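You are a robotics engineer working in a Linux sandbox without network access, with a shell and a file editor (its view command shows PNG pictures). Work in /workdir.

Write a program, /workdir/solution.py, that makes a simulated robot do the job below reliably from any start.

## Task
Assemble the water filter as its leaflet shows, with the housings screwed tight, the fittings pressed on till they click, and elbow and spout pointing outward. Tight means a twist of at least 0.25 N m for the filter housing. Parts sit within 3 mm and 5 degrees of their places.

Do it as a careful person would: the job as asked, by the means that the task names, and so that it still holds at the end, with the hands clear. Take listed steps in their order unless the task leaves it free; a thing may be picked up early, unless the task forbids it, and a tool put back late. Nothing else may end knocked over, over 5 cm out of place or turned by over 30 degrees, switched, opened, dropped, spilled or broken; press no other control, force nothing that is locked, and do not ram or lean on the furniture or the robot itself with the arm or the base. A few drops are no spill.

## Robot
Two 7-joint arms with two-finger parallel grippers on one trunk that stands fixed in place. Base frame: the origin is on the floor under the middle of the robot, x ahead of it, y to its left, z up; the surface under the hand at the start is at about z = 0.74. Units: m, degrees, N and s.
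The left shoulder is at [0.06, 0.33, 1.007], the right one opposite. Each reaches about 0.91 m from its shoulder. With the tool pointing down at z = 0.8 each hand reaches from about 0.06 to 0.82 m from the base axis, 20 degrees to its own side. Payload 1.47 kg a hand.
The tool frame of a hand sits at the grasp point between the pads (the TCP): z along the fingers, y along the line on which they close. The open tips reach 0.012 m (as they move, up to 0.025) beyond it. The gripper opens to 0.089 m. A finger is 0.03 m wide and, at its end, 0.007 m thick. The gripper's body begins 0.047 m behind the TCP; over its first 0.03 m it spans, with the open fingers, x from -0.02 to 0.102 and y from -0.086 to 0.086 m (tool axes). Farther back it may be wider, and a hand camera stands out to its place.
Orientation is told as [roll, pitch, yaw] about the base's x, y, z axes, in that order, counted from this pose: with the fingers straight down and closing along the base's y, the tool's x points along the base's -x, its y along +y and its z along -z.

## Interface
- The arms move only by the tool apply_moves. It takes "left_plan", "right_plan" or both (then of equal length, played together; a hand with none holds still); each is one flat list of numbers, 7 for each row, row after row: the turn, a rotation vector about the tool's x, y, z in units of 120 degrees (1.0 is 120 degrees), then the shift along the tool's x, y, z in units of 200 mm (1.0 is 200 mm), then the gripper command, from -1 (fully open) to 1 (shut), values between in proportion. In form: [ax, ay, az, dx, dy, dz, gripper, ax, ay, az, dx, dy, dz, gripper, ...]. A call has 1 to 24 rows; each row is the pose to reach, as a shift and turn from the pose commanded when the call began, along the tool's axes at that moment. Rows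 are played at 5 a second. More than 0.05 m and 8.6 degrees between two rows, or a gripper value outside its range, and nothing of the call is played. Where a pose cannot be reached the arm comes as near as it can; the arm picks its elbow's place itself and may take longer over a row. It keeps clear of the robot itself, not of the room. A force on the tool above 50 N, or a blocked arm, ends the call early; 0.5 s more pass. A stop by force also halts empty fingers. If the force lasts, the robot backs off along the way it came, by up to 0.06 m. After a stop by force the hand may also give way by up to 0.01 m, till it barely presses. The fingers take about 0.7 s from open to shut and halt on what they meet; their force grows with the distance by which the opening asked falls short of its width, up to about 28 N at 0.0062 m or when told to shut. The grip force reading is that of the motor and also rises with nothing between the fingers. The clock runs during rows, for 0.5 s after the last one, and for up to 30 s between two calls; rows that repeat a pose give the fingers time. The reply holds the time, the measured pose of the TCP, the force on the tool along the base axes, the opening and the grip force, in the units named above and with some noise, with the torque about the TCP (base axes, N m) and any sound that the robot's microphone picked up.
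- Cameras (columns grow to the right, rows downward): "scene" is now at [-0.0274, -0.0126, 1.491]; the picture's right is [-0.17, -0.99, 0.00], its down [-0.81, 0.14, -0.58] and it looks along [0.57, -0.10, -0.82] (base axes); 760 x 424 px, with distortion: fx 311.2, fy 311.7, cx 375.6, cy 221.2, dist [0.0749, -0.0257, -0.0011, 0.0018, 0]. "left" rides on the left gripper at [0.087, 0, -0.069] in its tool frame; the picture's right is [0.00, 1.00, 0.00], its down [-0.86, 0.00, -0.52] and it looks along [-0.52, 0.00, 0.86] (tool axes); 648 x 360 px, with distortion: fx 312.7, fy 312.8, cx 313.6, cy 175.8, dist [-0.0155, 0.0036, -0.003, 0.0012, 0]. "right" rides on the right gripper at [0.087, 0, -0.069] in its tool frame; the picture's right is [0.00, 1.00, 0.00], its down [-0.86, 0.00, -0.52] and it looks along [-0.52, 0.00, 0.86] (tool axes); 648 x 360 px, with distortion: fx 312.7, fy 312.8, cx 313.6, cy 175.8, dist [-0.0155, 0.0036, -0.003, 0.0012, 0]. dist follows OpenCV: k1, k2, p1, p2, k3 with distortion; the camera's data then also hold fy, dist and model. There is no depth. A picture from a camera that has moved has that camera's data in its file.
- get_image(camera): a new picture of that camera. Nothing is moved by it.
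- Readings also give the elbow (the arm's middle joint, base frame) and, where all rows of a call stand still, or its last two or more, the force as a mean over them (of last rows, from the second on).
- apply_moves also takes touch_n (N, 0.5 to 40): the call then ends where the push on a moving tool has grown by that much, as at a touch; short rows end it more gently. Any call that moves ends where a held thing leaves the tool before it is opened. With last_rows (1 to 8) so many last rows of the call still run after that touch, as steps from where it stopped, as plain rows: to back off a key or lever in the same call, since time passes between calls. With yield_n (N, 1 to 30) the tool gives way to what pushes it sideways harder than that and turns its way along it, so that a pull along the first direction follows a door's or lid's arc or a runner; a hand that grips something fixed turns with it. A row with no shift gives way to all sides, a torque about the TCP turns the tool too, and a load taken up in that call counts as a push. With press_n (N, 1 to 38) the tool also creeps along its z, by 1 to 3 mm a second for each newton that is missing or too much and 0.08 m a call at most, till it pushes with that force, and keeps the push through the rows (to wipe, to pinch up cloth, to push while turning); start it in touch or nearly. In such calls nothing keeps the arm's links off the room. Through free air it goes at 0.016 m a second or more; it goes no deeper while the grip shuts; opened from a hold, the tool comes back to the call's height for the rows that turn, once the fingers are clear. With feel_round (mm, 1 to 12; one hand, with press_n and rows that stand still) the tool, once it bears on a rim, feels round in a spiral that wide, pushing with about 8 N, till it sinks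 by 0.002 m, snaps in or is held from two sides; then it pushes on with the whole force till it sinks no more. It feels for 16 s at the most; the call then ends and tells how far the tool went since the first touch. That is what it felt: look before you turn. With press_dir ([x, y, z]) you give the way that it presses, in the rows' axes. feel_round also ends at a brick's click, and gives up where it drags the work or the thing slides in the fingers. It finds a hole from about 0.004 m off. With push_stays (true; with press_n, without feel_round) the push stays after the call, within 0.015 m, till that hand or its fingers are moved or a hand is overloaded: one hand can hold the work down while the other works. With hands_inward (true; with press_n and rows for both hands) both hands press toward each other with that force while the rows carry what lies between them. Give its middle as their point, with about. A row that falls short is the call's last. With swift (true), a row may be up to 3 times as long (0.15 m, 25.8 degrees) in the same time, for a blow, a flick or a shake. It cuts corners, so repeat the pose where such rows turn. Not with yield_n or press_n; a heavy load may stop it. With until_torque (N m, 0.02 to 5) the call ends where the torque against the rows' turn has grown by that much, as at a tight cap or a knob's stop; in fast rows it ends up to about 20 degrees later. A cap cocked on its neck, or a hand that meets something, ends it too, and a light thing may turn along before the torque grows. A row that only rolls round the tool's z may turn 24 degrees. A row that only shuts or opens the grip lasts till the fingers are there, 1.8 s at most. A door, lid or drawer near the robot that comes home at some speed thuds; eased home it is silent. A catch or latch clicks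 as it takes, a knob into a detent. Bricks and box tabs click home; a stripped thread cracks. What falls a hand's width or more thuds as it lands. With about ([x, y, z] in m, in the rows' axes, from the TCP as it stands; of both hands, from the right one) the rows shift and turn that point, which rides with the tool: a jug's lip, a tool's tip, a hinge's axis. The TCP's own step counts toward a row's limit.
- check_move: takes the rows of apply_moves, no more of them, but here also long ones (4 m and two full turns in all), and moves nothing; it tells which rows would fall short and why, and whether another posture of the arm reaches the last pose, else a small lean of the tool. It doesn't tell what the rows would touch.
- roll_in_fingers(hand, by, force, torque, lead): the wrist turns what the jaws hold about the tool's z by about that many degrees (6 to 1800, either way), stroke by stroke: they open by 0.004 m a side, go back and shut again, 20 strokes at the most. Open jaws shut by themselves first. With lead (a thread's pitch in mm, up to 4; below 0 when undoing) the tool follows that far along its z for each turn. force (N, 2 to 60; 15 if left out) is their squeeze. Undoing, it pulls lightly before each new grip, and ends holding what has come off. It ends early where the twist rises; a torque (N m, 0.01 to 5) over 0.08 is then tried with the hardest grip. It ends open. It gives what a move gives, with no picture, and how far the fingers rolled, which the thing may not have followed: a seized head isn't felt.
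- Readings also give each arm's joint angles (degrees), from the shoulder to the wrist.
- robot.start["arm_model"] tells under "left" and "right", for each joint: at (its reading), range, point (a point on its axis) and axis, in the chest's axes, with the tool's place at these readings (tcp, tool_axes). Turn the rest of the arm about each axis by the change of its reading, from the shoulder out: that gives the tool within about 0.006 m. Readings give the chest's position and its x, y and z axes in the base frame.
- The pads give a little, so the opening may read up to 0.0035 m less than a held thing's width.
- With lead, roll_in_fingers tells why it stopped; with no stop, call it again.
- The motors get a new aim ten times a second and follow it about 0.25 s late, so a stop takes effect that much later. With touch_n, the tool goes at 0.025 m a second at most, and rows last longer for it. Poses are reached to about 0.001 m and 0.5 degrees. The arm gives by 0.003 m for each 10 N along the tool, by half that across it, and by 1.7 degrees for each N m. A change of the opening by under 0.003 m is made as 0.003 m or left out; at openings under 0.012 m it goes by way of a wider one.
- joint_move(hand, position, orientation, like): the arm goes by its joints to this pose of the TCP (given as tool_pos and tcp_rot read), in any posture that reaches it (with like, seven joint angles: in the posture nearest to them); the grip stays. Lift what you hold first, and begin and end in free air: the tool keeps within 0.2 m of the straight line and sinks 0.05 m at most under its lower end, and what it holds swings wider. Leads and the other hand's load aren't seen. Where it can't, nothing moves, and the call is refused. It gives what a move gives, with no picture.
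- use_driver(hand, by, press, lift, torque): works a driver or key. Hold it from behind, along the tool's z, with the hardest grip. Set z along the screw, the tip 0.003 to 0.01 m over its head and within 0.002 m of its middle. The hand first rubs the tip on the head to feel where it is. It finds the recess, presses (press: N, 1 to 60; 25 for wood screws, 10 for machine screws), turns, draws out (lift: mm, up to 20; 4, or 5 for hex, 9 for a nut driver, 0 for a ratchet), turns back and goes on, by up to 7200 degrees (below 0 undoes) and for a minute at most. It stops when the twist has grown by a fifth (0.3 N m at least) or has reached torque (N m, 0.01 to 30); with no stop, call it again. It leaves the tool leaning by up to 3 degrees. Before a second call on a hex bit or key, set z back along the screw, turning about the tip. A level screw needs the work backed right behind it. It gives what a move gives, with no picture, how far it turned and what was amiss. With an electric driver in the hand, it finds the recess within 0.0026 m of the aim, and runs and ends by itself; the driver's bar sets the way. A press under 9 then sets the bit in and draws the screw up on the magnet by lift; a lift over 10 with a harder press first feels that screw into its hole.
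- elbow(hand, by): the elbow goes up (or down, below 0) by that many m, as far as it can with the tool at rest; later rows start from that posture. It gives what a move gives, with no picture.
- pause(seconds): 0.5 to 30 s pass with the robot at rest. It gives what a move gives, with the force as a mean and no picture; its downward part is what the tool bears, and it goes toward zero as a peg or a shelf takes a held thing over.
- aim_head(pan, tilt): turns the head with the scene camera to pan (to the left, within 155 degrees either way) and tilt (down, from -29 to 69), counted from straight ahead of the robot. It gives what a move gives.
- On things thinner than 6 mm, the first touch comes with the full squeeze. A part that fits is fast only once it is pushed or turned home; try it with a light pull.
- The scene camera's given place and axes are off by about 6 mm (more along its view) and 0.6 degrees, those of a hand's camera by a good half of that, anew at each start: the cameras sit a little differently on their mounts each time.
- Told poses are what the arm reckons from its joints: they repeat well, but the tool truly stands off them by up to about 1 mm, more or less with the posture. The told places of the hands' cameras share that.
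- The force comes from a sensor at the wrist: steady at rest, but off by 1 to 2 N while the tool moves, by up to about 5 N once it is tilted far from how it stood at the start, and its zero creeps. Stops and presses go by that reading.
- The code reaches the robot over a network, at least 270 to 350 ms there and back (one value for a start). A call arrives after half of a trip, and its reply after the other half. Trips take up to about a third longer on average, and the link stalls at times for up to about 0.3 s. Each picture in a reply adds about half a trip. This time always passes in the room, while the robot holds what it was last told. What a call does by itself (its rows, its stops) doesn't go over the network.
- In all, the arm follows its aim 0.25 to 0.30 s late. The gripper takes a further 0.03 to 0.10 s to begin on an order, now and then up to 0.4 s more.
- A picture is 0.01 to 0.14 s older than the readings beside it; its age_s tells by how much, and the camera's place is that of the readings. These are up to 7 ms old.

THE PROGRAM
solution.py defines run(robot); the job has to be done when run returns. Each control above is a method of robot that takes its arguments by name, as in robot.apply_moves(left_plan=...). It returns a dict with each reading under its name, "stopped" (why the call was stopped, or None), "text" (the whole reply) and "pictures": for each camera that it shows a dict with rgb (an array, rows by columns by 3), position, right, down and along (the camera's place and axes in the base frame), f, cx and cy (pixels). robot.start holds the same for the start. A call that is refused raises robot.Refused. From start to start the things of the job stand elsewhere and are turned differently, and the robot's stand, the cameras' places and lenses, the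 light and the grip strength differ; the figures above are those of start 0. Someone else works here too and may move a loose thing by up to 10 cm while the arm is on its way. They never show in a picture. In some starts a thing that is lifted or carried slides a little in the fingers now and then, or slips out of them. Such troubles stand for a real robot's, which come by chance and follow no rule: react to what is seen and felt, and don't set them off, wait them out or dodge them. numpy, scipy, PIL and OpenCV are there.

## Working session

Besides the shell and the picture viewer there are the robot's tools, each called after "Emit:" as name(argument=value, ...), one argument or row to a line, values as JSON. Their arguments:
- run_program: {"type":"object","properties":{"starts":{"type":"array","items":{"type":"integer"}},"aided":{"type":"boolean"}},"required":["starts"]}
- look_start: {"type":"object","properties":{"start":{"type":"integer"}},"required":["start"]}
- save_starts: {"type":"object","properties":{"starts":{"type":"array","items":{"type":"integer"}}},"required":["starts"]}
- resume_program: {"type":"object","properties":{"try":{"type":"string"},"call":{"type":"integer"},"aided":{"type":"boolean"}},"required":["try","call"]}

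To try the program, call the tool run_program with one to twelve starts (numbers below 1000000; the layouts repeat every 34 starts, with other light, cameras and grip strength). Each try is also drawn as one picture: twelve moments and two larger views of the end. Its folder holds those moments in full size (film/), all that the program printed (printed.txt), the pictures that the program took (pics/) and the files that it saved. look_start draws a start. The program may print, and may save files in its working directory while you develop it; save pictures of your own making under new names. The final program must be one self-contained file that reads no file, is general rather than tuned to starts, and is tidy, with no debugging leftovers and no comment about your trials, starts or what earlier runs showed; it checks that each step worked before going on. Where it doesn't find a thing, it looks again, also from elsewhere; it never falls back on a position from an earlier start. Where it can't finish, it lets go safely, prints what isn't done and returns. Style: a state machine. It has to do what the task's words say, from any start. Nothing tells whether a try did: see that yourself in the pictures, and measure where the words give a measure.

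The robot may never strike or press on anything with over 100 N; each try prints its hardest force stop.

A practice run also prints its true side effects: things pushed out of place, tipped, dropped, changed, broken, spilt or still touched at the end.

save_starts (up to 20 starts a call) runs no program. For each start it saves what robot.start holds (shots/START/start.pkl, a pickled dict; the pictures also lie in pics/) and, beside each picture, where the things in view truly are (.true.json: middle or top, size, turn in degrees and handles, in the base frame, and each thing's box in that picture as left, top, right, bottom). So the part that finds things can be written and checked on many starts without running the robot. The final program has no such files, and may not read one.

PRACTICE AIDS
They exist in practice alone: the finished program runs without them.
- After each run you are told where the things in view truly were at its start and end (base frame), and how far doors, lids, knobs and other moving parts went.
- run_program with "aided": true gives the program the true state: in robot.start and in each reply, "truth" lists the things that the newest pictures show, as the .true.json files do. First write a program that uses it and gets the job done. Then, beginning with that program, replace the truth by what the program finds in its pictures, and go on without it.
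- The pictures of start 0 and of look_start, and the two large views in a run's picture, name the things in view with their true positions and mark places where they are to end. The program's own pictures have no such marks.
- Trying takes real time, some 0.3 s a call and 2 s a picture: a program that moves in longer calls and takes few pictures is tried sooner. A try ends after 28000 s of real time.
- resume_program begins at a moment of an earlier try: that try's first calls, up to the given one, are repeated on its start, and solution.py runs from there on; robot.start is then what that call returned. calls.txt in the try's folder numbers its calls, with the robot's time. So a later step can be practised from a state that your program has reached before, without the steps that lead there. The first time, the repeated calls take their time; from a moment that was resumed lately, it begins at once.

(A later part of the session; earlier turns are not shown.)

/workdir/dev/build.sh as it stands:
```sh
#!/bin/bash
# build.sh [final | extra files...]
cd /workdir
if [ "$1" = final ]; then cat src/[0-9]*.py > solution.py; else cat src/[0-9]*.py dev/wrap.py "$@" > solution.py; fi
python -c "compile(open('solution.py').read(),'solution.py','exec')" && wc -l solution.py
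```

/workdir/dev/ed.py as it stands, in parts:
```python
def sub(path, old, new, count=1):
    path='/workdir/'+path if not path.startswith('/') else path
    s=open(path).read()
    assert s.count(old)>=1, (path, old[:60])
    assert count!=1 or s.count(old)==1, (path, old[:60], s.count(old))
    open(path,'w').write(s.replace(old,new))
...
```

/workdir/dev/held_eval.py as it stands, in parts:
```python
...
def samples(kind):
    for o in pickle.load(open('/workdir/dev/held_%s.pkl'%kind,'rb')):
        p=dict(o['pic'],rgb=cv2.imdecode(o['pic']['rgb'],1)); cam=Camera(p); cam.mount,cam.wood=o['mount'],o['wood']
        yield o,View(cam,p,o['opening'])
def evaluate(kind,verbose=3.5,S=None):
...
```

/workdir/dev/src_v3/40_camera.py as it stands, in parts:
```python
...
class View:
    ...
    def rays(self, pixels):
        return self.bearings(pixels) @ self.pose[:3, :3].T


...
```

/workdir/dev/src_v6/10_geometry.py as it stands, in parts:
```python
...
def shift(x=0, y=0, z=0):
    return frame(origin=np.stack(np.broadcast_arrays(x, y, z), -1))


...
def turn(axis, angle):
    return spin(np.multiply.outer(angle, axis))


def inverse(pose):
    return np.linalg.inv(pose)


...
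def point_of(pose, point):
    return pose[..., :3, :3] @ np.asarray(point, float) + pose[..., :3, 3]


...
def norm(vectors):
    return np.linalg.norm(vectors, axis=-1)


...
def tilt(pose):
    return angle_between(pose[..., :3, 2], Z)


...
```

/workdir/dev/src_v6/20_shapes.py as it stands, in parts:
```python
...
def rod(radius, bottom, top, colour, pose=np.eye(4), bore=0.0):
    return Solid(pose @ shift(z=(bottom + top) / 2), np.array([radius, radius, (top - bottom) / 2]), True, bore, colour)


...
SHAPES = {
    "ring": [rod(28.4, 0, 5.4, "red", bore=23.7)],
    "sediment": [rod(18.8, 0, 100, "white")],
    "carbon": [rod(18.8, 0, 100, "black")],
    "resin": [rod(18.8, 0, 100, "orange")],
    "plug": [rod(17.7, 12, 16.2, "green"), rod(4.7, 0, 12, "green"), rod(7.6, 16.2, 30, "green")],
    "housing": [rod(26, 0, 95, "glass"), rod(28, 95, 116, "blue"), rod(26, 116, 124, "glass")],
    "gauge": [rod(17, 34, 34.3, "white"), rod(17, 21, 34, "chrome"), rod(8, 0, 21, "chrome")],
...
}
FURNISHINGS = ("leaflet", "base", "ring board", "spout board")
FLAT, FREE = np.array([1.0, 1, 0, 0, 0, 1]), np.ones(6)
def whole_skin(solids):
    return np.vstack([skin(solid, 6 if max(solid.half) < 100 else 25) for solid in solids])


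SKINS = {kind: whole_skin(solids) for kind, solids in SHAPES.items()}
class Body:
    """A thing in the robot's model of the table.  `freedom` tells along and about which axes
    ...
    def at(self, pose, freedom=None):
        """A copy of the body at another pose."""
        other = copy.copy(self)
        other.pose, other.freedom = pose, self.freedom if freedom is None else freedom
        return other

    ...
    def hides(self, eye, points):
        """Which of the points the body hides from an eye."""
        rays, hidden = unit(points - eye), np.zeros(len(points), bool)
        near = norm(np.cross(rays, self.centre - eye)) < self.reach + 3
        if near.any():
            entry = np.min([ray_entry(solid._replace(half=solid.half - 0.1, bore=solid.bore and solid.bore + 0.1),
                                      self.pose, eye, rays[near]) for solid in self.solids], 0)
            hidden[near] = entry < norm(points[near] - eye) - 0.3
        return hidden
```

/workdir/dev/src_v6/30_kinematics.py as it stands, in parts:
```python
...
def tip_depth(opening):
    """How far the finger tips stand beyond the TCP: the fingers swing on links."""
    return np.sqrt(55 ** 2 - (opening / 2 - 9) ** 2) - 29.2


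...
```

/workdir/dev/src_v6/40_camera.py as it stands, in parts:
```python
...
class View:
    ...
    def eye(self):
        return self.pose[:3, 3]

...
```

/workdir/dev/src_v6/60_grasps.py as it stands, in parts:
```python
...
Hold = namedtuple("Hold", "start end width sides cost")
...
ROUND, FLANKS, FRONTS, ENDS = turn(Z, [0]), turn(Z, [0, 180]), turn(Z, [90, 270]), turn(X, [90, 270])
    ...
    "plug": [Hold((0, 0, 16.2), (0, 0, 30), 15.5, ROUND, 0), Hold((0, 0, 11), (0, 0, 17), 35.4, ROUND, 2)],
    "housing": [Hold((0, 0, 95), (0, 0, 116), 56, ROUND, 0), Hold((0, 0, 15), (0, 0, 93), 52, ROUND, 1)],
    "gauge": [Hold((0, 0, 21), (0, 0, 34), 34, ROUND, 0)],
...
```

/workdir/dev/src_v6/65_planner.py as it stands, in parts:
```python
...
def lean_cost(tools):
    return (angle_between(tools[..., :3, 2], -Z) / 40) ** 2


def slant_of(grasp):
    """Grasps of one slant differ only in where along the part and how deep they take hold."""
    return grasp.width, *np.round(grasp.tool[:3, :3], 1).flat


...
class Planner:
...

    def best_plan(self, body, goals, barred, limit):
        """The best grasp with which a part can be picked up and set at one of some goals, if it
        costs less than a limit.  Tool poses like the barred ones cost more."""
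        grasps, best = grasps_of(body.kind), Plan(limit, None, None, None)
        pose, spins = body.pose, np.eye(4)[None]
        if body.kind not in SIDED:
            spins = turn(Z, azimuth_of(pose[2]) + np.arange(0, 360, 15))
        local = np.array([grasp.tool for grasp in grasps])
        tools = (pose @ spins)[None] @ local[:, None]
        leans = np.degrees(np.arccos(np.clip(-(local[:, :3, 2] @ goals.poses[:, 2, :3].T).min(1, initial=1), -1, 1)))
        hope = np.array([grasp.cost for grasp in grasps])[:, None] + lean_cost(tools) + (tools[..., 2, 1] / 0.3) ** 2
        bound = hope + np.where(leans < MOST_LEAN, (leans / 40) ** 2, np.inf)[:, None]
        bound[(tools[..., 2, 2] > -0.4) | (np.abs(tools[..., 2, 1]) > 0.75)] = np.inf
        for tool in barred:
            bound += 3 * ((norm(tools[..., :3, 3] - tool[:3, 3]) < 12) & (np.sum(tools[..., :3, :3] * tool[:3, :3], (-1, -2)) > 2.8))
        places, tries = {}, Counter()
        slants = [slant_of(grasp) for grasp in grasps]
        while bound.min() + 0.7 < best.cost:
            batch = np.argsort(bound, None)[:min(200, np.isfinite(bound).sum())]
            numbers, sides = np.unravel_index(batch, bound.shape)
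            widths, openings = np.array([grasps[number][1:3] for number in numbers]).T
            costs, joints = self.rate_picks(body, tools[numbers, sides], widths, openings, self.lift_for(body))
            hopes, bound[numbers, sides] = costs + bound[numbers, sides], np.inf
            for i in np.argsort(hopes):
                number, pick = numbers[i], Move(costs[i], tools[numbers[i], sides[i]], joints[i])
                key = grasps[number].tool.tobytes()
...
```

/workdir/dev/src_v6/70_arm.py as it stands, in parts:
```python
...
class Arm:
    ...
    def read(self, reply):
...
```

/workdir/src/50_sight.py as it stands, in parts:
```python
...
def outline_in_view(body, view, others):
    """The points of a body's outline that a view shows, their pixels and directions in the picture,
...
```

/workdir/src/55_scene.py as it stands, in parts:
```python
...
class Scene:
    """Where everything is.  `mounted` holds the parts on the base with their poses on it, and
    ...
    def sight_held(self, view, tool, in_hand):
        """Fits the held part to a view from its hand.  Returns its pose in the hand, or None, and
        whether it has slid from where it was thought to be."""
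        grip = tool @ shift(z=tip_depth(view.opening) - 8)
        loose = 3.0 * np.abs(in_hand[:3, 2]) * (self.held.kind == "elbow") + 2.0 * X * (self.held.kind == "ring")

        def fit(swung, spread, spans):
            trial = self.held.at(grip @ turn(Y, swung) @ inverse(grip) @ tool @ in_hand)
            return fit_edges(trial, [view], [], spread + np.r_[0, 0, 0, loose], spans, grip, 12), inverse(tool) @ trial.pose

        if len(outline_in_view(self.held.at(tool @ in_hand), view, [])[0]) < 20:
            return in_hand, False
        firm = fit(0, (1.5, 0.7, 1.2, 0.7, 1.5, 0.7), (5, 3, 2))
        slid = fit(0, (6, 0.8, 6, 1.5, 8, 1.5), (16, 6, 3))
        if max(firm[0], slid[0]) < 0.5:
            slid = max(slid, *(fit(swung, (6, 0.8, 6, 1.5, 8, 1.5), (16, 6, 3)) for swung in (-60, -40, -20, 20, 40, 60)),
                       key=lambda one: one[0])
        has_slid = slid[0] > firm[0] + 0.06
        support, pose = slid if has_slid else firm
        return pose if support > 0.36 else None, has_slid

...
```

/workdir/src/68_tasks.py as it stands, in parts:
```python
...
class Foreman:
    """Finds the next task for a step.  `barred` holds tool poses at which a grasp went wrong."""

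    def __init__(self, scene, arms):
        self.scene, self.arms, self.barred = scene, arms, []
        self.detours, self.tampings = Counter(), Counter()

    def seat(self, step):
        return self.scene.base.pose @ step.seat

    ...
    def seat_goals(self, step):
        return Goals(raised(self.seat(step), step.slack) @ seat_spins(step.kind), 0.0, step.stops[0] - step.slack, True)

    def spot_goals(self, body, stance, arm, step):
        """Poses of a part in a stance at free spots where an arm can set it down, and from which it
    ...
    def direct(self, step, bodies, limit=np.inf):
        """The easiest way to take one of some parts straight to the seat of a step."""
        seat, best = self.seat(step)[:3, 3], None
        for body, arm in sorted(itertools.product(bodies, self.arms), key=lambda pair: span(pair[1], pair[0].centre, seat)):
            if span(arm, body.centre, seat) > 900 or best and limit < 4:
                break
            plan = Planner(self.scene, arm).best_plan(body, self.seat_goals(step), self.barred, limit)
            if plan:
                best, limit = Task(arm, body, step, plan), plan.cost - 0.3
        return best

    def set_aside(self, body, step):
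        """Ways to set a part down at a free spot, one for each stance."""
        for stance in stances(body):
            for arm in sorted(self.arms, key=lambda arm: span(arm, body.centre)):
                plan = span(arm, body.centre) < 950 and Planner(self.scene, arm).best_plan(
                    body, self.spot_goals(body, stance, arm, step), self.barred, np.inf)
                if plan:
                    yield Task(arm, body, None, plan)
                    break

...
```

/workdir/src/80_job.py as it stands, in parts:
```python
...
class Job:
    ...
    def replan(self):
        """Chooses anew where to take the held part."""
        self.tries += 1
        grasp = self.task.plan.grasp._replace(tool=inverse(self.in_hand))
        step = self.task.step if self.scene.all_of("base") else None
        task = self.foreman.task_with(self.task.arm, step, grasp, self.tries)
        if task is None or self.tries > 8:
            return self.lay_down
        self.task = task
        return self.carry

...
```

View /workdir/view/a.png

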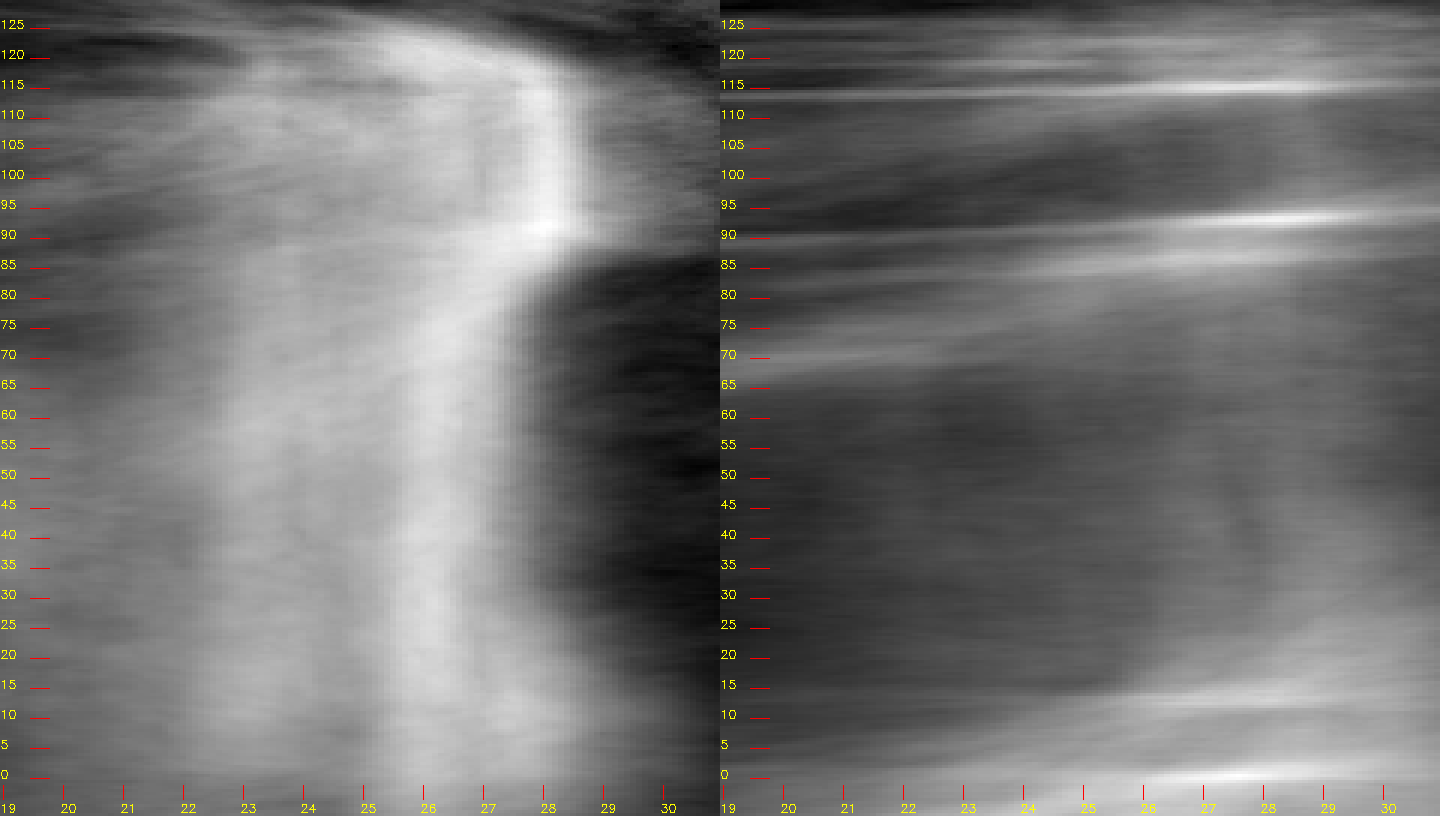

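```bash
cd /workdir; cat > /tmp/a.py <<'E'
exec(open('/workdir/dev/held_eval.py').read().split('if __name')[0])
S=[(o,v) for n,(o,v) in enumerate(samples('housing')) if norm(1000*np.array(o['truth']['centre'])-point_of(v.tool@o['as_taken'],(0,0,62)))<5.5 or 'start104' not in o['run'] and n not in (305,306,309,310,311,328,329)]
for o,v in S: v.rgb=v.rgb[:1,:1].copy(); v.camera.maps=None; o['pic']=None
_h=Body.hides
def hides(self,eye,points):
    b=copy.copy(self); b.solids=[s for s in self.solids if s.colour!='clear']; return _h(b,eye,points)
Body.hides=hides
V={'old':SHAPES['housing'],
'A':[rod(26.1,0,93,'glass'),rod(28.1,93,115,'blue'),rod(26,115,124,'glass')],
'B':[rod(26.1,0,93,'glass'),rod(27.3,0,13,'glass'),rod(28.1,93,115,'blue'),rod(26,115,124,'glass')],
'C':[rod(26.1,0,93,'glass'),rod(27.3,0,13,'glass'),rod(27.3,87,120,'glass'),rod(28.1,93,115,'blue'),rod(25,115,124,'glass')],
'D':[rod(26.1,0,93,'clear'),rod(27.3,0,13,'clear'),rod(23.3,0,93,'clear'),rod(28.1,93,115,'blue'),rod(26,115,124,'clear')],
'E':[rod(26.1,13,87,'clear'),rod(27.3,0,13,'clear'),rod(23.3,0,120,'clear'),rod(28.1,93,115,'blue',bore=27),rod(26,115,124,'clear')],
'F':[rod(26.1,13,87,'clear'),rod(27.3,0,13,'clear'),rod(23.3,0,120,'clear'),rod(28.1,93,115,'blue',bore=27),rod(27.3,87,120,'clear'),rod(24,123.9,124,'clear')],
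}
for k in sys.argv[1:]:
    SHAPES['housing']=V[k]; SKINS['housing']=whole_skin(V[k]); print(k,end=' '); evaluate('housing',0,S)
E
export OMP_NUM_THREADS=1 OPENBLAS_NUM_THREADS=1; python /tmp/a.py old A B C D E F
```

```text
old housing 321 median [1.8 1.7 0.6 2.6] 90% [3.8 3.4 1.8 4.5] lat>3.5: 44, z>5: 14, none 0
A housing 321 median [1.7 1.5 0.7 2.6] 90% [3.5 3.5 1.9 4.5] lat>3.5: 34, z>5: 22, none 0
B housing 321 median [1.5 1.3 0.5 2.6] 90% [3.3 3.2 1.5 4.5] lat>3.5: 26, z>5: 17, none 0
C housing 321 median [1.6 1.  0.6 2.6] 90% [3.  3.1 1.8 4.5] lat>3.5: 23, z>5: 20, none 0
D housing 321 median [1.5 0.9 0.5 2.6] 90% [2.8 2.9 1.8 4.5] lat>3.5: 15, z>5: 11, none 0
E 24 023_start71 316 NONE [0.9 1.5 0.8]
90 023_start78 521 NONE [1.2 2.1 3.1]
115 25_start104 633 NONE [-2.1 -3.   0.6]
116 25_start104 636 NONE [-2.3 -3.4  0.4]
128 25_start104 787 NONE [-0.4  0.3  1.2]
138 25_start104 915 NONE [-0.5  0.2  0.3]
199 025_start83 443 NONE [ 0.7 -7.8  1. ]
200 025_start83 446 NONE [ 0.1 -7.7  0.8]
240 026_start80 322 NONE [0.8 0.8 3.3]
309 026_start94 449 NONE [-0.4 -3.4 -1.9]
housing 321 median [1.4 0.8 0.5 2.6] 90% [2.5 2.1 1.5 4.5] lat>3.5: 8, z>5: 4, none 10
F 24 023_start71 316 NONE [0.9 1.5 0.8]
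90 023_start78 521 NONE [1.2 2.1 3.1]
115 25_start104 633 NONE [-2.1 -3.   0.6]
134 25_start104 873 NONE [-0.4 -0.2  0.3]
137 25_start104 909 NONE [-0.9 -0.2  0.2]
138 25_start104 915 NONE [-0.5  0.2  0.3]
199 025_start83 443 NONE [ 0.7 -7.8  1. ]
200 025_start83 446 NONE [ 0.1 -7.7  0.8]
240 026_start80 322 NONE [0.8 0.8 3.3]
housing 321 median [1.3 0.8 0.6 2.6] 90% [2.5 2.1 1.6 4.5] lat>3.5: 4, z>5: 7, none 9
```

```bash
cd /workdir; cat > /tmp/e.py <<'E'
exec(open('/workdir/dev/ed.py').read())
sub('src/20_shapes.py','''    "housing": [rod(26, 0, 95, "glass"), rod(28, 95, 116, "blue"), rod(26, 116, 124, "glass")],''','''    "housing": [rod(26.1, 0, 93, "glass"), rod(28, 93, 115, "blue"), rod(26, 115, 124, "glass")],''')
sub('src/20_shapes.py','''FURNISHINGS = (''','''# From close up, a housing also shows its collars, its inner wall and the edges of its far side.
CLOSE_UPS = {"housing": [rod(26.1, 13, 87, "clear"), rod(27.3, 0, 13, "clear"), rod(23.3, 0, 120, "clear"),
                         rod(27.3, 87, 120, "clear"), rod(24, 123.9, 124, "clear"), rod(28.1, 93, 115, "blue", bore=27)]}
FURNISHINGS = (''')
sub('src/20_shapes.py','''self.pose, eye, rays[near]) for solid in self.solids], 0)''','''self.pose, eye, rays[near]) for solid in self.solids if solid.colour != "clear"], 0)''')
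sub('src/55_scene.py','''        grip = tool @ shift(z=tip_depth(view.opening) - 8)
        loose = 3.0 * np.abs(in_hand[:3, 2]) * (self.held.kind == "elbow") + 2.0 * X * (self.held.kind == "ring")
''','''        kind, grip = self.held.kind, tool @ shift(z=tip_depth(view.opening) - 8)
        shape, proof = Body(kind, tool @ in_hand, CLOSE_UPS.get(kind)), 0.24 if kind in CLOSE_UPS else 0.36
        loose = 3.0 * np.abs(in_hand[:3, 2]) * (kind == "elbow") + 2.0 * X * (kind == "ring")
''')
sub('src/55_scene.py','''trial = self.held.at(grip @ turn(Y, swung) @ inverse(grip) @ tool @ in_hand)''','''trial = shape.at(grip @ turn(Y, swung) @ inverse(grip) @ shape.pose)''')
sub('src/55_scene.py','''outline_in_view(self.held.at(tool @ in_hand), view, [])''','''outline_in_view(shape, view, [])''')
sub('src/55_scene.py','''if max(firm[0], slid[0]) < 0.5:''','''if max(firm[0], slid[0]) < 1.4 * proof:''')
sub('src/55_scene.py','''return pose if support > 0.36 else None, has_slid''','''return pose if support > proof else None, has_slid''')
sub('src/60_grasps.py','''"housing": [Hold((0, 0, 95), (0, 0, 116), 56, ROUND, 0), Hold((0, 0, 15), (0, 0, 93), 52, ROUND, 1)],''','''"housing": [Hold((0, 0, 94), (0, 0, 116), 56, ROUND, 0), Hold((0, 0, 15), (0, 0, 93), 55.5, ROUND, 1)],''')
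E
python /tmp/e.py; cat > /tmp/a.py <<'E'
exec(open('/workdir/dev/held_eval.py').read().split('if __name')[0])
_f=fit_edges
SUP=[]
def fit_edges(*a,**k):
    s=_f(*a,**k); SUP.append(s); return s
for n,(o,v) in enumerate(samples('housing')):
    sc=Scene(None); sc.held=Body('housing',np.eye(4)); T=1000*np.array(o['truth']['centre']); SUP.clear()
    pose,slid=sc.sight_held(v,v.tool,o['as_taken']); e0=T-point_of(v.tool@o['as_taken'],sc.held.middle)
    e=T-point_of(v.tool@pose,sc.held.middle) if pose is not None else np.full(3,99)
    if norm(e[:2])>3.5 or abs(e[2])>4.5 or norm(e0)>5 or max(SUP)<0.34: print(n,o['run'],o['log'],'seat' if o['seat'] else '    ','lean %.0f'%(180-tilt(o['grasp'])),'prior',e0,'err',e,'slid' if slid else '',np.round(SUP,2).tolist())
E
python /tmp/a.py; cat runs/026_*/trace.txt | grep "^While" | sed 's/[0-9-]\+ mm/N mm/' | sort | uniq -c | sort -rn
```

```text
7 023_start69 334      lean 17 prior [-18.7  33.3  -9.6] err [-18.3  32.4 -12.9] slid [0.3199999928474426, 0.47999998927116394]
14 023_start69 555 seat lean 60 prior [0.7 7.  1.3] err [0.7 7.4 1.6]  [0.3199999928474426, 0.3700000047683716]
25 023_start71 383      lean 75 prior [4.6 2.1 3. ] err [2.  0.5 1.7] slid [0.3700000047683716, 0.5]
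26 023_start71 386      lean 75 prior [4.8 2.7 2.1] err [2.3 1.2 0.6] slid [0.3700000047683716, 0.5099999904632568]
48 023_start74 316 seat lean 15 prior [ 0.8 -0.1  5.6] err [ 1.3 -0.4  5.5]  [0.5, 0.5400000214576721]
49 023_start74 324 seat lean 15 prior [0.4 0.1 6.4] err [-0.   0.2  0.8] slid [0.5, 0.5600000023841858]
61 023_start75 385 seat lean 60 prior [0.2 1.  9.1] err [0.2 1.1 1.3] slid [0.4300000071525574, 0.5400000214576721]
62 023_start75 393 seat lean 60 prior [0.2 1.3 8.8] err [0.1 2.3 0.8] slid [0.4099999964237213, 0.49000000953674316]
63 023_start75 403      lean 60 prior [0.5 0.7 8.4] err [0.4 1.2 0.6] slid [0.38999998569488525, 0.4699999988079071]
64 023_start75 406      lean 60 prior [0.2 1.  8.9] err [0.2 1.4 8.1]  [0.38999998569488525, 0.44999998807907104]
70 023_start76 313 seat lean 15 prior [-1.6 -0.8  4.8] err [-2.4 -1.2 -0.7] slid [0.4000000059604645, 0.49000000953674316]
75 023_start77 303 seat lean 75 prior [-4.8 -2.1  5.3] err [-0.3 -0.3  2.4] slid [0.41999998688697815, 0.5199999809265137]
76 023_start77 311 seat lean 75 prior [-5.5 -2.1  4.4] err [0.1 0.2 2. ] slid [0.41999998688697815, 0.5600000023841858]
93 023_start79 416 seat lean 45 prior [-0.2  1.8  5. ] err [-0.2  0.8  0.6] slid [0.3499999940395355, 0.4099999964237213]
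94 023_start79 424 seat lean 45 prior [0.1 1.7 4.8] err [ 0.9 -0.5  0.8] slid [0.3400000035762787, 0.47999998927116394]
96 023_start79 502 seat lean 60 prior [ 0.5 -1.6  3.8] err [ 0.4 -2.2 13.4] slid [0.38999998569488525, 0.5400000214576721]
106 25_start104 355      lean 135 prior [-8.3 -0.1 -8.1] err [-8.5  0.1 -2.1] slid [0.25, 0.3499999940395355]
107 25_start104 358      lean 135 prior [-7.3 -0.1 -9.4] err [-7.1  0.5 -9.3]  [0.30000001192092896, 0.3400000035762787]
112 25_start104 537 seat lean 75 prior [ 1.  -0.9 -8.1] err [ 1.2 -1.2 -8.8]  [0.4300000071525574, 0.4699999988079071]
113 25_start104 547 seat lean 75 prior [ 0.2 -0.6 -7.9] err [ 0.5 -1.1 -7.2]  [0.4699999988079071, 0.4699999988079071]
114 25_start104 559      lean 75 prior [ 0.3 -1.7 -8.2] err [ 0.3 -1.9 -8.9]  [0.3700000047683716, 0.41999998688697815]
130 25_start104 739 seat lean 16 prior [ 0.3  1.9 -5.6] err [ 0.2  1.7 -5.7]  [0.41999998688697815, 0.4399999976158142]
131 25_start104 748      lean 17 prior [ 1.1  2.2 -5.5] err [ 0.8  1.7 -5.6]  [0.3799999952316284, 0.3799999952316284]
132 25_start104 751      lean 17 prior [ 1.5  1.6 -4.8] err [ 1.2  1.1 -4.9]  [0.38999998569488525, 0.4399999976158142]
138 25_start104 819 seat lean 15 prior [-0.7  0.2 -5.7] err [-1.   0.8 -5.6]  [0.4099999964237213, 0.4300000071525574]
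139 25_start104 822 seat lean 15 prior [-0.8 -0.3 -6.5] err [-0.3 -0.3 -5.6] slid [0.3799999952316284, 0.46000000834465027]
140 25_start104 831      lean 16 prior [-2.2 -0.1 -5.3] err [ -0.   -0.8 -11.1] slid [0.33000001311302185, 0.4099999964237213]
141 25_start104 834      lean 16 prior [-2.2  0.5 -5. ] err [-1.1  0.  -5.1]  [0.3400000035762787, 0.3799999952316284]
156 25_start104 1085 seat lean 45 prior [ 1.1 -1.1  2.5] err [-0.2  2.   5.2] slid [0.3400000035762787, 0.4399999976158142]
176 25_start108 520      lean 105 prior [ -0.8  -0.4 -16.8] err [-0.3 -0.2 -7.3] slid [0.23999999463558197, 0.36000001430511475]
177 25_start108 523      lean 105 prior [ -0.9  -1.3 -16.7] err [-0.2 -1.3 -7. ] slid [0.2800000011920929, 0.38999998569488525]
185 25_start113 478 seat lean 60 prior [ 0.5 -1.7  0.9] err [-1.1  4.1 -2.7] slid [0.3799999952316284, 0.5199999809265137]
202 025_start82 297 seat lean 45 prior [-0.6 -2.2  2.4] err [-0.9 -3.6 -0.3] slid [0.3499999940395355, 0.47999998927116394]
210 025_start83 443      lean 135 prior [ 0.7 -7.8  1. ] err [ 0.7 -7.8  1.1]  [0.2800000011920929, 0.28999999165534973, 0.1899999976158142, 0.2199999988079071, 0.27000001072883606, 0.20999999344348907, 0.1599999964237213, 0.17000000178813934]
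211 025_start83 446      lean 135 prior [ 0.1 -7.7  0.8] err [-0.  -7.7  0.9]  [0.28999999165534973, 0.30000001192092896, 0.20999999344348907, 0.23000000417232513, 0.25999999046325684, 0.23000000417232513, 0.23999999463558197, 0.1599999964237213]
251 026_start80 322      lean 75 prior [0.8 0.8 3.3] err [0.5 0.9 2.8]  [0.3100000023841858, 0.30000001192092896, 0.2800000011920929, 0.25, 0.33000001311302185, 0.27000001072883606, 0.25, 0.1899999976158142]
290 026_start90 460      lean 75 prior [-0.7 -0.2  5.3] err [-0.7  0.2  0.5] slid [0.3199999928474426, 0.5]
305 026_start92 485 seat lean 62 prior [ 5.3 -8.6  0.2] err [ 1.  -1.1  0.2] slid [0.4099999964237213, 0.550000011920929]
306 026_start92 495      lean 62 prior [ 0.9  0.2 11. ] err [0.8 0.3 3.9] slid [0.3100000023841858, 0.49000000953674316]
309 026_start92 529 seat lean 60 prior [ 5.4 -8.8 -0.4] err [ 5.8 -8.6  0.3] slid [0.38999998569488525, 0.4699999988079071]
310 026_start92 532 seat lean 60 prior [ 4.7 -8.7  0.5] err [ 5.1 -9.1 -0.1]  [0.47999998927116394, 0.47999998927116394]
311 026_start92 541      lean 60 prior [ 1.  -0.2 11.1] err [1.4 0.5 5.5] slid [0.36000001430511475, 0.5199999809265137]
312 026_start92 565 seat lean 60 prior [-1.8  4.4  2.8] err [0.2 0.1 0.3] slid [0.4399999976158142, 0.6100000143051147]
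313 026_start92 573 seat lean 60 prior [-2.1  4.4  2.1] err [-1.7  3.8 -1.6] slid [0.3199999928474426, 0.6200000047683716]
328 026_start94 481 seat lean 66 prior [ 6.7 -6.  -0.5] err [ 0.1 -1.4 -1.4] slid [0.5099999904632568, 0.6000000238418579]
329 026_start94 489 seat lean 66 prior [ 7.6 -6.5 -0.8] err [ 7.7 -6.3 -0.5]  [0.36000001430511475, 0.4000000059604645]
332 026_start95 421 seat lean 75 prior [ 4.5 -1.2  2.8] err [1.2 0.3 1. ] slid [0.3499999940395355, 0.5299999713897705]
333 026_start95 429 seat lean 75 prior [ 3.6 -1.4  3.7] err [ 0.7 -0.2  1.7] slid [0.3700000047683716, 0.6000000238418579]
334 026_start95 438 seat lean 79 prior [-1.4  1.2  9.7] err [0.3 0.3 6. ] slid [0.36000001430511475, 0.44999998807907104]
335 026_start95 443 seat lean 79 prior [-0.8  1.   9.2] err [-0.3  0.7  9.4]  [0.3400000035762787, 0.38999998569488525]
     10 While in 'insert': the knob stops N mm over its place
      6 While in 'align': the housing met something over its seat
      3 While in 'reach': things near the gauge are not where they were
      2 While in 'reach': things near the housing are not where they were
      1 While in 'reach': things near the knob are not where they were
      1 While in 'press': the held thing left the tool
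      1 While in 'insert': the housing stops N mm over its place
      1 While in 'grasp': the held thing left the tool
      1 While in 'grasp': the fingers closed to N mm on the knob
      1 While in 'grasp': the fingers closed to N mm on the gauge
      1 While in 'check': the sediment is not seen where it was put
      1 While in 'check': the elbow is not seen where it was put
      1 While in 'carry': the held thing left the tool
      1 While in 'align': the spout has shifted in the fingers
      1 While in 'align': the housing has shifted in the fingers
```

```bash
cd /workdir; cat > /tmp/a.py <<'E'
exec(open('/workdir/dev/held_eval.py').read().split('if __name')[0])
def make(D,pen,refit):
  def sight_held(self, view, tool, in_hand):
        kind, grip = self.held.kind, tool @ shift(z=tip_depth(view.opening) - 8)
        shape, proof = Body(kind, tool @ in_hand, CLOSE_UPS.get(kind)), 0.24 if kind in CLOSE_UPS else 0.36
        loose = 3.0 * np.abs(in_hand[:3, 2]) * (kind == "elbow") + 2.0 * X * (kind == "ring")
        def fit(change, spread, spans):
            trial = shape.at(grip @ change @ inverse(grip) @ shape.pose)
            s=fit_edges(trial, [view], [], spread + np.r_[0, 0, 0, loose], spans, grip, 12)
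            return s-pen*norm(trial.centre-shape.centre), inverse(tool) @ trial.pose
        if len(outline_in_view(shape, view, [])[0]) < 20:
            return in_hand, False
        firm = fit(np.eye(4), (1.5, 0.7, 1.2, 0.7, 1.5, 0.7), (5, 3, 2))
        slid = max((fit(shift(x,0,z), (6, 0.8, 6, 1.5, 8, 1.5), (16, 6, 3)+refit) for x,z in D),key=lambda one:one[0])
        if max(firm[0], slid[0]) < 1.4*proof:
            slid = max(slid, *(fit(turn(Y,swung), (6, 0.8, 6, 1.5, 8, 1.5), (16, 6, 3)) for swung in (-60, -40, -20, 20, 40, 60)), key=lambda one: one[0])
        has_slid = slid[0] > firm[0] + 0.06
        support, pose = slid if has_slid else firm
        return pose if support > proof else None, has_slid
  return sight_held
kind=sys.argv[1]
S=[(o,v) for n,(o,v) in enumerate(samples(kind)) if '25_start104' not in o['run'] or kind!='housing']
for o,v in S: v.camera.maps=None; o['pic']=None
F5=[(0,0),(6,0),(-6,0),(0,6),(0,-6)]
for name,a in eval(sys.argv[2]).items():
    Scene.sight_held=make(*a); print(name,end=' '); evaluate(kind,0,S)
E
export OMP_NUM_THREADS=1 OPENBLAS_NUM_THREADS=1; python /tmp/a.py housing "dict(one=([(0,0)],0,()),five=(F5,0,()),fivep=(F5,0.004,()))" > /tmp/o0 &  python /tmp/a.py housing "dict(fivep8=(F5,0.008,()),fivere=(F5,0.004,(3,)),onep=([(0,0)],0.004,(3,)))" > /tmp/o1; wait; cat /tmp/o0 /tmp/o1
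```

```text
one housing 286 median [1.4 0.9 0.6 2.7] 90% [2.6 2.1 1.6 5.4] lat>3.5: 10, z>5: 9, none 0
five housing 286 median [1.4 0.9 0.6 2.7] 90% [2.7 2.1 1.6 5.4] lat>3.5: 12, z>5: 6, none 0
fivep housing 286 median [1.4 0.9 0.6 2.7] 90% [2.6 2.2 1.5 5.4] lat>3.5: 11, z>5: 8, none 0
fivep8 housing 286 median [1.4 0.9 0.6 2.7] 90% [2.6 2.1 1.5 5.4] lat>3.5: 11, z>5: 8, none 0
fivere housing 286 median [1.4 0.9 0.6 2.7] 90% [2.7 2.3 1.5 5.4] lat>3.5: 12, z>5: 8, none 0
onep housing 286 median [1.4 0.9 0.6 2.7] 90% [2.6 2.2 1.5 5.4] lat>3.5: 12, z>5: 12, none 0
```

```bash
cd /workdir; cat > /tmp/e.py <<'E'
exec(open('/workdir/dev/ed.py').read())
sub('src/65_planner.py','''    def best_plan(self, body, goals, barred, limit):
        """The best grasp with which a part can be picked up and set at one of some goals, if it
        costs less than a limit.  Tool poses like the barred ones cost more."""''','''    def best_plan(self, body, goals, barred, spoiled, limit):
        """The best grasp with which a part can be picked up and set at one of some goals, if it
        costs less than a limit.  Tool poses like the barred ones, and spoiled slants, cost more."""''')
sub('src/65_planner.py','''        local = np.array([grasp.tool for grasp in grasps])
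''','''        local, slants = np.array([grasp.tool for grasp in grasps]), [slant_of(grasp) for grasp in grasps]
''')
sub('src/65_planner.py','''        hope = np.array([grasp.cost for grasp in grasps])[:, None] + lean_cost(tools) + (tools[..., 2, 1] / 0.3) ** 2
''','''        hope = np.array([[grasp.cost + 1.5 * spoiled[slant]] for grasp, slant in zip(grasps, slants)])
        hope = hope + lean_cost(tools) + (tools[..., 2, 1] / 0.3) ** 2
''')
sub('src/65_planner.py','''        slants = [slant_of(grasp) for grasp in grasps]
        while''','''        while''')
sub('src/68_tasks.py','''`barred` holds tool poses at which a grasp went wrong."""''','''`barred` holds tool poses at which a grasp went wrong, and
    `spoiled` counts the slants of grasp with which a part then did not go into its seat."""''')
sub('src/68_tasks.py','''self.detours, self.tampings = Counter(), Counter()''','''self.spoiled, self.detours, self.tampings = Counter(), Counter(), Counter()''')
sub('src/68_tasks.py','''self.seat_goals(step), self.barred, limit)''','''self.seat_goals(step), self.barred, self.spoiled, limit)''')
sub('src/68_tasks.py','''self.spot_goals(body, stance, arm, step), self.barred, np.inf)''','''self.spot_goals(body, stance, arm, step), self.barred, Counter(), np.inf)''')
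sub('src/80_job.py','''        self.tries += 1
        grasp = ''','''        self.tries += 1
        self.foreman.spoiled[slant_of(self.task.plan.grasp)] += self.tries == 1
        grasp = ''')
E
python /tmp/e.py; sed -n '/^def lean_cost/,/^def blindness/p' src/65_planner.py; (dev/t3.sh &) ; sleep 560; cat /tmp/t3a.txt /tmp/t3b.txt | cut -c1-700
```

```text
def lean_cost(tools):
    return (angle_between(tools[..., :3, 2], -Z) / 40) ** 2


def slant_of(grasp):
    """Grasps of one slant differ only in where along the part and how deep they take hold."""
    return grasp.width, *np.round(grasp.tool[:3, :3], 1).flat


def blindness(kind, grasp, upside_down):
34 + ring:r3.2/0/0 ring:l3.5/0/0 + ring:l3.7/0/0 resi:r1.1/14/14 + carb:l0.9/0/0 + + sedi:l0.8/0/0 + + plug:l1.9/0/0 + plug:l2.2/0/0 + + plug:l4.4/25/14 ++ ++ hous:r5.8/58/30[1.1/0/180](5s) ++ ++ hous:r4.1/58/30[1.1/0/180] ++ ++ hous:r7.1/19/74[1.1/0/180] ++ ++ knob:r3.8/14/14 gaug:r2.3/15/14 + ++ >>elbo:r8.8/44/45^0(14s) ++ + elbo:r2.4/14/14 + spou:r3.4/14/14(10s) 54s
36 + ring:l5.2/15/16 + + ring:l3.1/0/0 + + ring:l2.9/0/0 + resi:l2.0/30/30 + carb:l1.0/14/14 + + sedi:l1.1/14/14 + + plug:l4.8/29/30 + plug:l4.2/0/0 + plug:l2.0/0/0 + hous:r6.4/44/45[6.1/23/60](6s) + + >>hous:r6.0/14/74^0(10s) + hous:l1.3/14/14[1.5/0/180] + + >>hous:r2.6/2/0^89(15s) ++ +++ hous:r4.2/59/30[1.1/0/180] + knob:r3.1/14/14 + + gaug:r1.8/15/14 + + >>elbo:r9.3/26/30^89(14s) + +++ >>elbo:r7.8/59/30^0(8s) + ++ elbo:r3.7/0/0 + + spou:r2.4/29/30 73s
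38 + ring:l3.3/0/0 + ring:l3.9/7/7 + + ring:l3.2/0/0 + carb:l6.3/31/75 + + resi:l1.4/14/14 + + sedi:l0.7/0/0 + + plug:l3.8/14/14 + plug:l4.0/14/14 + + plug:l3.5/38/0 + hous:r1.3/14/14[1.9/0/180] + + hous:r4.7/58/30[1.1/0/180] + + hous:r5.2/29/59[1.1/0/180] + knob:r2.0/0/0 + + gaug:r1.5/0/0 ++ + >>elbo:r7.4/13/15^89(8s) + >>elbo:l7.1/59/30^0(5s) + elbo:l1.9/14/14 spou:r1.2/0/0 31s
40 + ring:l3.2/0/0 + ring:l3.9/7/7 + ring:l3.2/0/0 + carb:l1.2/15/14 + resi:l1.1/15/14 + sedi:l0.8/0/0 + + plug:l4.2/0/0 + + plug:l5.1/5/45 + plug:r6.6/14/14 + + hous:r7.2/27/59[1.6/0/180](6s) + + hous:r7.9/20/74[1.1/0/180] ++ ++ >>hous:r2.8/15/15^89(16s) + + hous:r4.4/59/30[1.1/0/180] + + knob:r2.6/0/0 ++ ++ gaug:r1.4/0/0 + + >>elbo:r8.4/18/59^0(5s) + elbo:l2.1/14/14 spou:r1.2/0/0 47s
42 + ring:l3.2/0/0 + ring:l3.3/0/0 + ring:l3.2/0/0 + carb:l1.2/14/14 + + resi:l1.3/14/14 + + sedi:l0.8/0/0 + + plug:l1.9/0/0 + + plug:l4.3/10/30 + + plug:l2.0/0/0 + hous:r1.3/14/15[1.1/0/180] + ++ hous:r6.2/21/74[1.1/0/180] ++ ++ hous:r5.9/29/59[1.1/0/180] ++ ++ knob:r1.9/0/0 + ++ gaug:r1.5/0/0 + >>elbo:r6.7/4/0^89(22s) ++ >>elbo:r7.6/30/59^0(7s) ++ + ++ elbo:l2.7/14/14 spou:r1.2/0/0 48s
44 + ring:r3.2/0/0 + ring:l3.3/0/0 + ring:l3.4/0/0 + sedi:l0.8/0/0 + carb:l0.9/0/0 + resi:l0.9/0/0 + + plug:l2.7/0/0 + plug:l4.1/24/14 + plug:l2.1/0/0 + >>hous:r5.4/32/59^0(7s) ++ + hous:r1.0/0/0[1.1/0/180] + ++ hous:r5.8/59/30[1.1/0/180] + + hous:r6.1/33/59[1.1/0/180] + ++ gaug:r1.5/0/0 ++ ++ knob:r1.8/0/0 ++ ++ >>elbo:r6.9/9/14^89(16s) ++ + >>elbo:r7.3/59/30^0(6s) + ++ elbo:l3.2/14/14 ++ spou:r0.9/0/0 51s
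46 + + ring:r3.8/7/7 + ring:l3.3/0/0 + + ring:l3.2/0/0 + + resi:l1.4/15/14 + + carb:l1.1/14/14 + sedi:l0.8/0/0 + plug:r4.5/15/14 + plug:l2.9/0/0 + plug:l2.1/0/0 + ++ >>hous:r6.8/19/74^0(17s) ++ + hous:r2.4/30/30[5.1/24/90](7s) + ++ >>hous:r9.4/19/74^0(12s) ++ + hous:r1.3/14/14[1.1/0/180] + room20 hous:r6.3/20/74[1.1/0/180] + + knob:r2.1/0/0 + + gaug:r1.6/0/0 + >>elbo:l10.2/31/59^0(7s) + ++ elbo:r3.2/14/14 + spou:r2.4/14/14 60s
still missing ['leaflet']
48 + ring:l3.2/0/0 + ring:l3.2/0/0 + ring:l3.1/0/0 + sedi:l0.8/0/0 + carb:l0.9/0/0 + resi:l0.9/0/0 + + plug:l2.0/0/0 + + plug:l4.5/9/30 + plug:r6.3/14/14 + + hous:l5.1/29/59[1.1/0/180] + + hous:r5.8/28/59[1.1/0/180] + ++ hous:r7.0/21/74[1.1/0/180] ++ + + gaug:l1.8/14/14 ++ ++ knob:l1.8/0/0 + + >>elbo:r5.9/6/0^89(13s) + + >>elbo:r6.8/59/30^0(5s) + ++ elbo:l2.5/14/14 room20 spou:r0.9/0/0 41s
50 + + ring:r3.8/7/7 + ring:l3.4/0/0 + + ring:l4.1/7/7 + carb:r1.2/14/14 + sedi:l1.1/14/14 + + >>resi:l6.0/14/74^180(11s) + resi:r0.9/0/0 + plug:l4.1/15/14 + plug:l4.0/14/14 + + plug:l4.6/22/30 + ++ hous:r4.3/60/30[3.6/11/90] + ++ hous:r4.6/56/30[3.0/0/180] + + hous:r6.1/14/74[1.1/0/180] + knob:r2.0/0/0 + + gaug:r1.5/0/0 + + >>elbo:r13.1/30/59^0(5s) + elbo:l2.2/14/14 spou:r1.2/0/0 38s
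52 + ring:l3.5/0/0 + ring:l3.6/0/0 + + ring:l3.6/0/0 + carb:r1.1/14/14 sedi:l0.8/0/0 + + resi:l0.7/0/0 + + plug:l2.1/0/0 + + plug:l2.1/0/0 + plug:l2.6/0/0 + hous:r1.0/0/0[1.1/0/180] ++ ++ hous:r7.5/47/45[1.1/0/180](10s) + + hous:r5.3/28/59[1.1/0/180] + ++ knob:r2.6/14/14 + ++ gaug:r1.6/14/14 ++ >>elbo:r3.7/4/0^89(14s) + + >>elbo:l7.1/59/30^0(6s) + + elbo:l1.9/14/14 spou:r1.1/0/0 45s
35 + ring:l3.2/0/0 + ring:l3.3/0/0 + ring:l3.9/8/7 + + resi:l1.1/15/14 + + carb:r1.5/0/0 + sedi:l1.2/14/14 + + plug:l2.1/0/0 + plug:l2.1/0/0 + + plug:l3.9/14/14 + + hous:r6.0/13/74[1.1/0/180] ++ + >>hous:r2.1/6/0^89(15s) ++ ++ hous:r4.4/59/30[1.1/0/180] + >>hous:r6.9/30/0^89(15s) ++ hous:r6.1/14/74[1.1/0/180] + ++ knob:r2.2/0/0 + ++ gaug:r1.7/0/0 ++ ++ >>elbo:r3.7/7/15^89(19s) ++ ++ >>elbo:r7.0/59/30^0(7s) + +++ elbo:r2.0/14/14 + + spou:r2.2/29/30(11s) 92s
37 + ring:l3.6/0/0 + ring:l3.7/0/0 + + ring:l3.6/0/0 + sedi:l0.8/0/0 + carb:l0.9/0/0 + resi:l1.4/15/14 + + plug:l2.1/0/0 + plug:l4.3/26/14 + plug:l2.0/0/0 + hous:r5.4/26/59[1.1/0/180] +++ ++ >>hous:r9.2/32/74^0(19s) ++ + hous:r1.2/0/0[1.1/0/180] + ++ >>hous:r15.1/47/59^0(11s) ++ + hous:r1.1/0/0[1.1/0/180] + ++ gaug:r3.7/30/30 + + ++ knob:l1.8/0/0 + ++ >>elbo:r11.5/29/59^0(5s) ++ + ++ elbo:l1.9/14/14 ++ spou:r0.9/0/0 61s
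39 + ring:r3.1/0/0 + + ring:r3.1/0/0 + + ring:r3.1/0/0 + sedi:l0.9/0/0 + carb:l1.3/14/14 ++ resi:r0.9/0/0 + plug:l2.1/0/0 + + plug:r2.3/0/0 + plug:l4.9/30/30 + + hous:r6.8/13/74[1.1/0/180] ++ + hous:r1.0/0/0[1.1/0/180] + ++ hous:r6.9/17/75[1.1/0/180] +++ ++ gaug:r1.9/0/0 + ++ knob:r2.9/14/14 + +++ >>elbo:r7.8/29/59^0(6s) + ++ elbo:r2.0/14/14 + spou:r1.3/0/0 26s
41 + ring:r3.2/0/0 + ring:l3.3/0/0 + + ring:l3.3/0/0 + sedi:l0.9/0/0 + carb:l0.7/0/0 + + resi:l1.1/14/14 + + plug:l3.5/0/0 + plug:l2.3/0/0 + + plug:l2.3/2/0 + hous:r1.0/0/0[1.1/0/180] + ++ hous:r5.7/30/59[1.1/0/180](5s) + +++ hous:r7.4/21/74[1.1/0/180] ++ + gaug:r1.9/14/14 ++ ++ knob:r2.1/0/0 ++ room20 >>elbo:r6.0/6/0^89(14s) + + >>elbo:l7.1/30/59^0(6s) + elbo:l2.4/14/14 ++ spou:r0.9/0/0 42s
43 + ring:l3.3/0/0 + + ring:l4.0/7/7 + + ring:l3.2/0/0 + carb:l0.9/0/0 + ++ resi:l4.4/45/45 + + sedi:l0.8/0/0 + + plug:l2.4/0/0 + plug:r2.1/0/0 + plug:l2.1/0/0 + + hous:r6.0/12/74[1.1/0/180] ++ + hous:r6.5/16/74[1.1/0/180] ++ ++ hous:r5.9/9/74[1.1/0/180] + + knob:r2.4/0/0 + + gaug:r1.5/14/14 + + >>elbo:r5.6/4/0^89(17s) + ++ >>elbo:l8.3/44/45^0(5s) + + elbo:l2.2/14/14 spou:r1.2/0/0 40s
45 + ring:r2.3/0/0 ring:r3.2/0/0 + ring:l3.8/7/7 + sedi:l0.8/0/0 + carb:r1.1/14/14 + resi:l5.1/0/60(4s) + plug:r2.2/0/0 + plug:l2.3/0/0 + plug:l3.9/14/14 + hous:r1.3/14/15[1.1/0/180] + + hous:r6.0/32/59[1.1/0/180](5s) ++ + hous:r7.5/35/59[1.1/0/180] ++ + gaug:r1.7/15/14 ++ +++ knob:r3.6/14/14 ++ ++ >>elbo:r5.6/4/0^89(15s) + + >>elbo:r8.7/59/30^0(6s) + ++ elbo:r1.8/14/14 + room20 spou:r1.0/0/0 54s
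47 + ring:l3.3/0/0 + ring:l3.2/0/0 + ring:l3.1/0/0 + sedi:l0.8/0/0 + carb:l0.9/0/0 + + resi:l1.1/15/14 + + plug:l3.1/0/0 + plug:l2.0/0/0 + plug:l6.0/10/45 ++ hous:r6.1/10/74[1.1/0/180] ++ + hous:r6.7/14/74[1.1/0/180](8s) ++ room20 hous:r8.0/46/45[1.1/0/180] + ++ gaug:r1.7/0/0 ++ ++ knob:r2.5/0/0 + ++ >>elbo:l5.2/18/14^89(13s) + + +++ >>elbo:r7.7/59/30^0(6s) elbo:r2.0/14/14 + ++ spou:r1.1/14/14 50s
49 + ring:r3.1/0/0 + ring:r3.1/0/0 + ring:l3.9/8/7 + + sedi:l0.8/0/0 + carb:r0.8/0/0 + ++ resi:r0.9/0/0 + + plug:r3.9/14/14 + plug:l3.4/39/0 + + plug:l3.9/14/14 + hous:r7.1/20/74[1.1/0/180] ++ +++ hous:r7.5/19/74[1.1/0/180](6s) +++ + hous:r5.3/29/59[1.1/0/180] ++ gaug:r1.7/0/0 + + knob:r2.7/15/14 room20 >>elbo:r9.3/27/59^0(8s) ++ ++ elbo:r3.4/14/14 + spou:r1.5/0/0 35s
51 + ring:l3.2/0/0 + ring:l3.1/0/0 ring:l3.1/0/0 + + resi:l5.1/45/45 + + carb:l0.9/0/0 + + sedi:l0.9/0/0 + + plug:l3.8/14/14 + plug:l2.0/0/0 + plug:l5.3/4/45 ++ hous:r5.2/29/59[2.5/0/180](4s) + + hous:r6.9/28/59[1.1/0/180] + ++ >>hous:r3.7/29/30^89(9s) + room20 hous:l5.2/59/30[1.1/0/180] knob:r1.8/0/0 + gaug:r1.4/0/0 + + >>elbo:r6.6/5/0^89(18s) + >>elbo:r7.7/30/59^0(8s) ++ + elbo:r2.9/14/14 + spou:r1.8/14/14 60s
53 + ring:l3.4/0/0 + + ring:l4.0/7/7 + + ring:l3.2/0/0 + carb:l1.2/15/14 + ++ resi:l1.6/15/14 + + sedi:l0.7/0/0 + + plug:l4.3/24/14 + plug:r3.5/0/0 + plug:l2.1/0/0 + >>hous:r11.3/12/74^0(10s) + + hous:l1.3/14/14[2.5/0/180] + + hous:r7.3/20/74[1.3/0/180] +++ + >>hous:r13.9/45/0^89(19s) + + hous:l4.4/59/30[1.1/0/180] +++ knob:r2.0/0/0 + + gaug:r1.6/14/14 + ++ >>elbo:r8.5/30/59^0(6s) ++ + ++ elbo:l2.0/14/14 spou:r1.2/0/0 50s
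55 + ring:l3.3/0/0 + ring:l3.4/0/0 + + ring:l3.3/0/0 + carb:l0.9/0/0 + + resi:l4.2/45/45 + + sedi:l0.8/0/0 + + plug:l1.9/0/0 + + plug:l3.2/0/0 + + plug:l2.1/0/0 + + hous:l5.5/28/59[1.1/0/180](6s) + ++ hous:r5.9/13/74[1.1/0/180] ++ + hous:r6.8/19/74[1.1/0/180] ++ + knob:r2.9/15/14 + + gaug:r1.6/0/0 ++ room20 >>elbo:r9.0/29/59^0(6s) ++ + ++ elbo:l2.0/14/14 spou:r1.2/0/0 37s
```

```bash
cd /workdir; while pgrep -f dev/t3.py >/dev/null; do sleep 5; done; grep -o "^[0-9]* \|[a-z]*:XXX\|\[XXX\|NOROUTE\|Error.*" /tmp/t3.txt | tr '\n' ' '; dev/build.sh
```

```text
34  36  38  40  42  44  46  48  50  52  54  56  58  60  62  64  sedi:XXX 66  69  35  37  39  41  43  45  47  49  51  53  55  57  59  elbo:XXX 61  63  65  67  2700 solution.py
```

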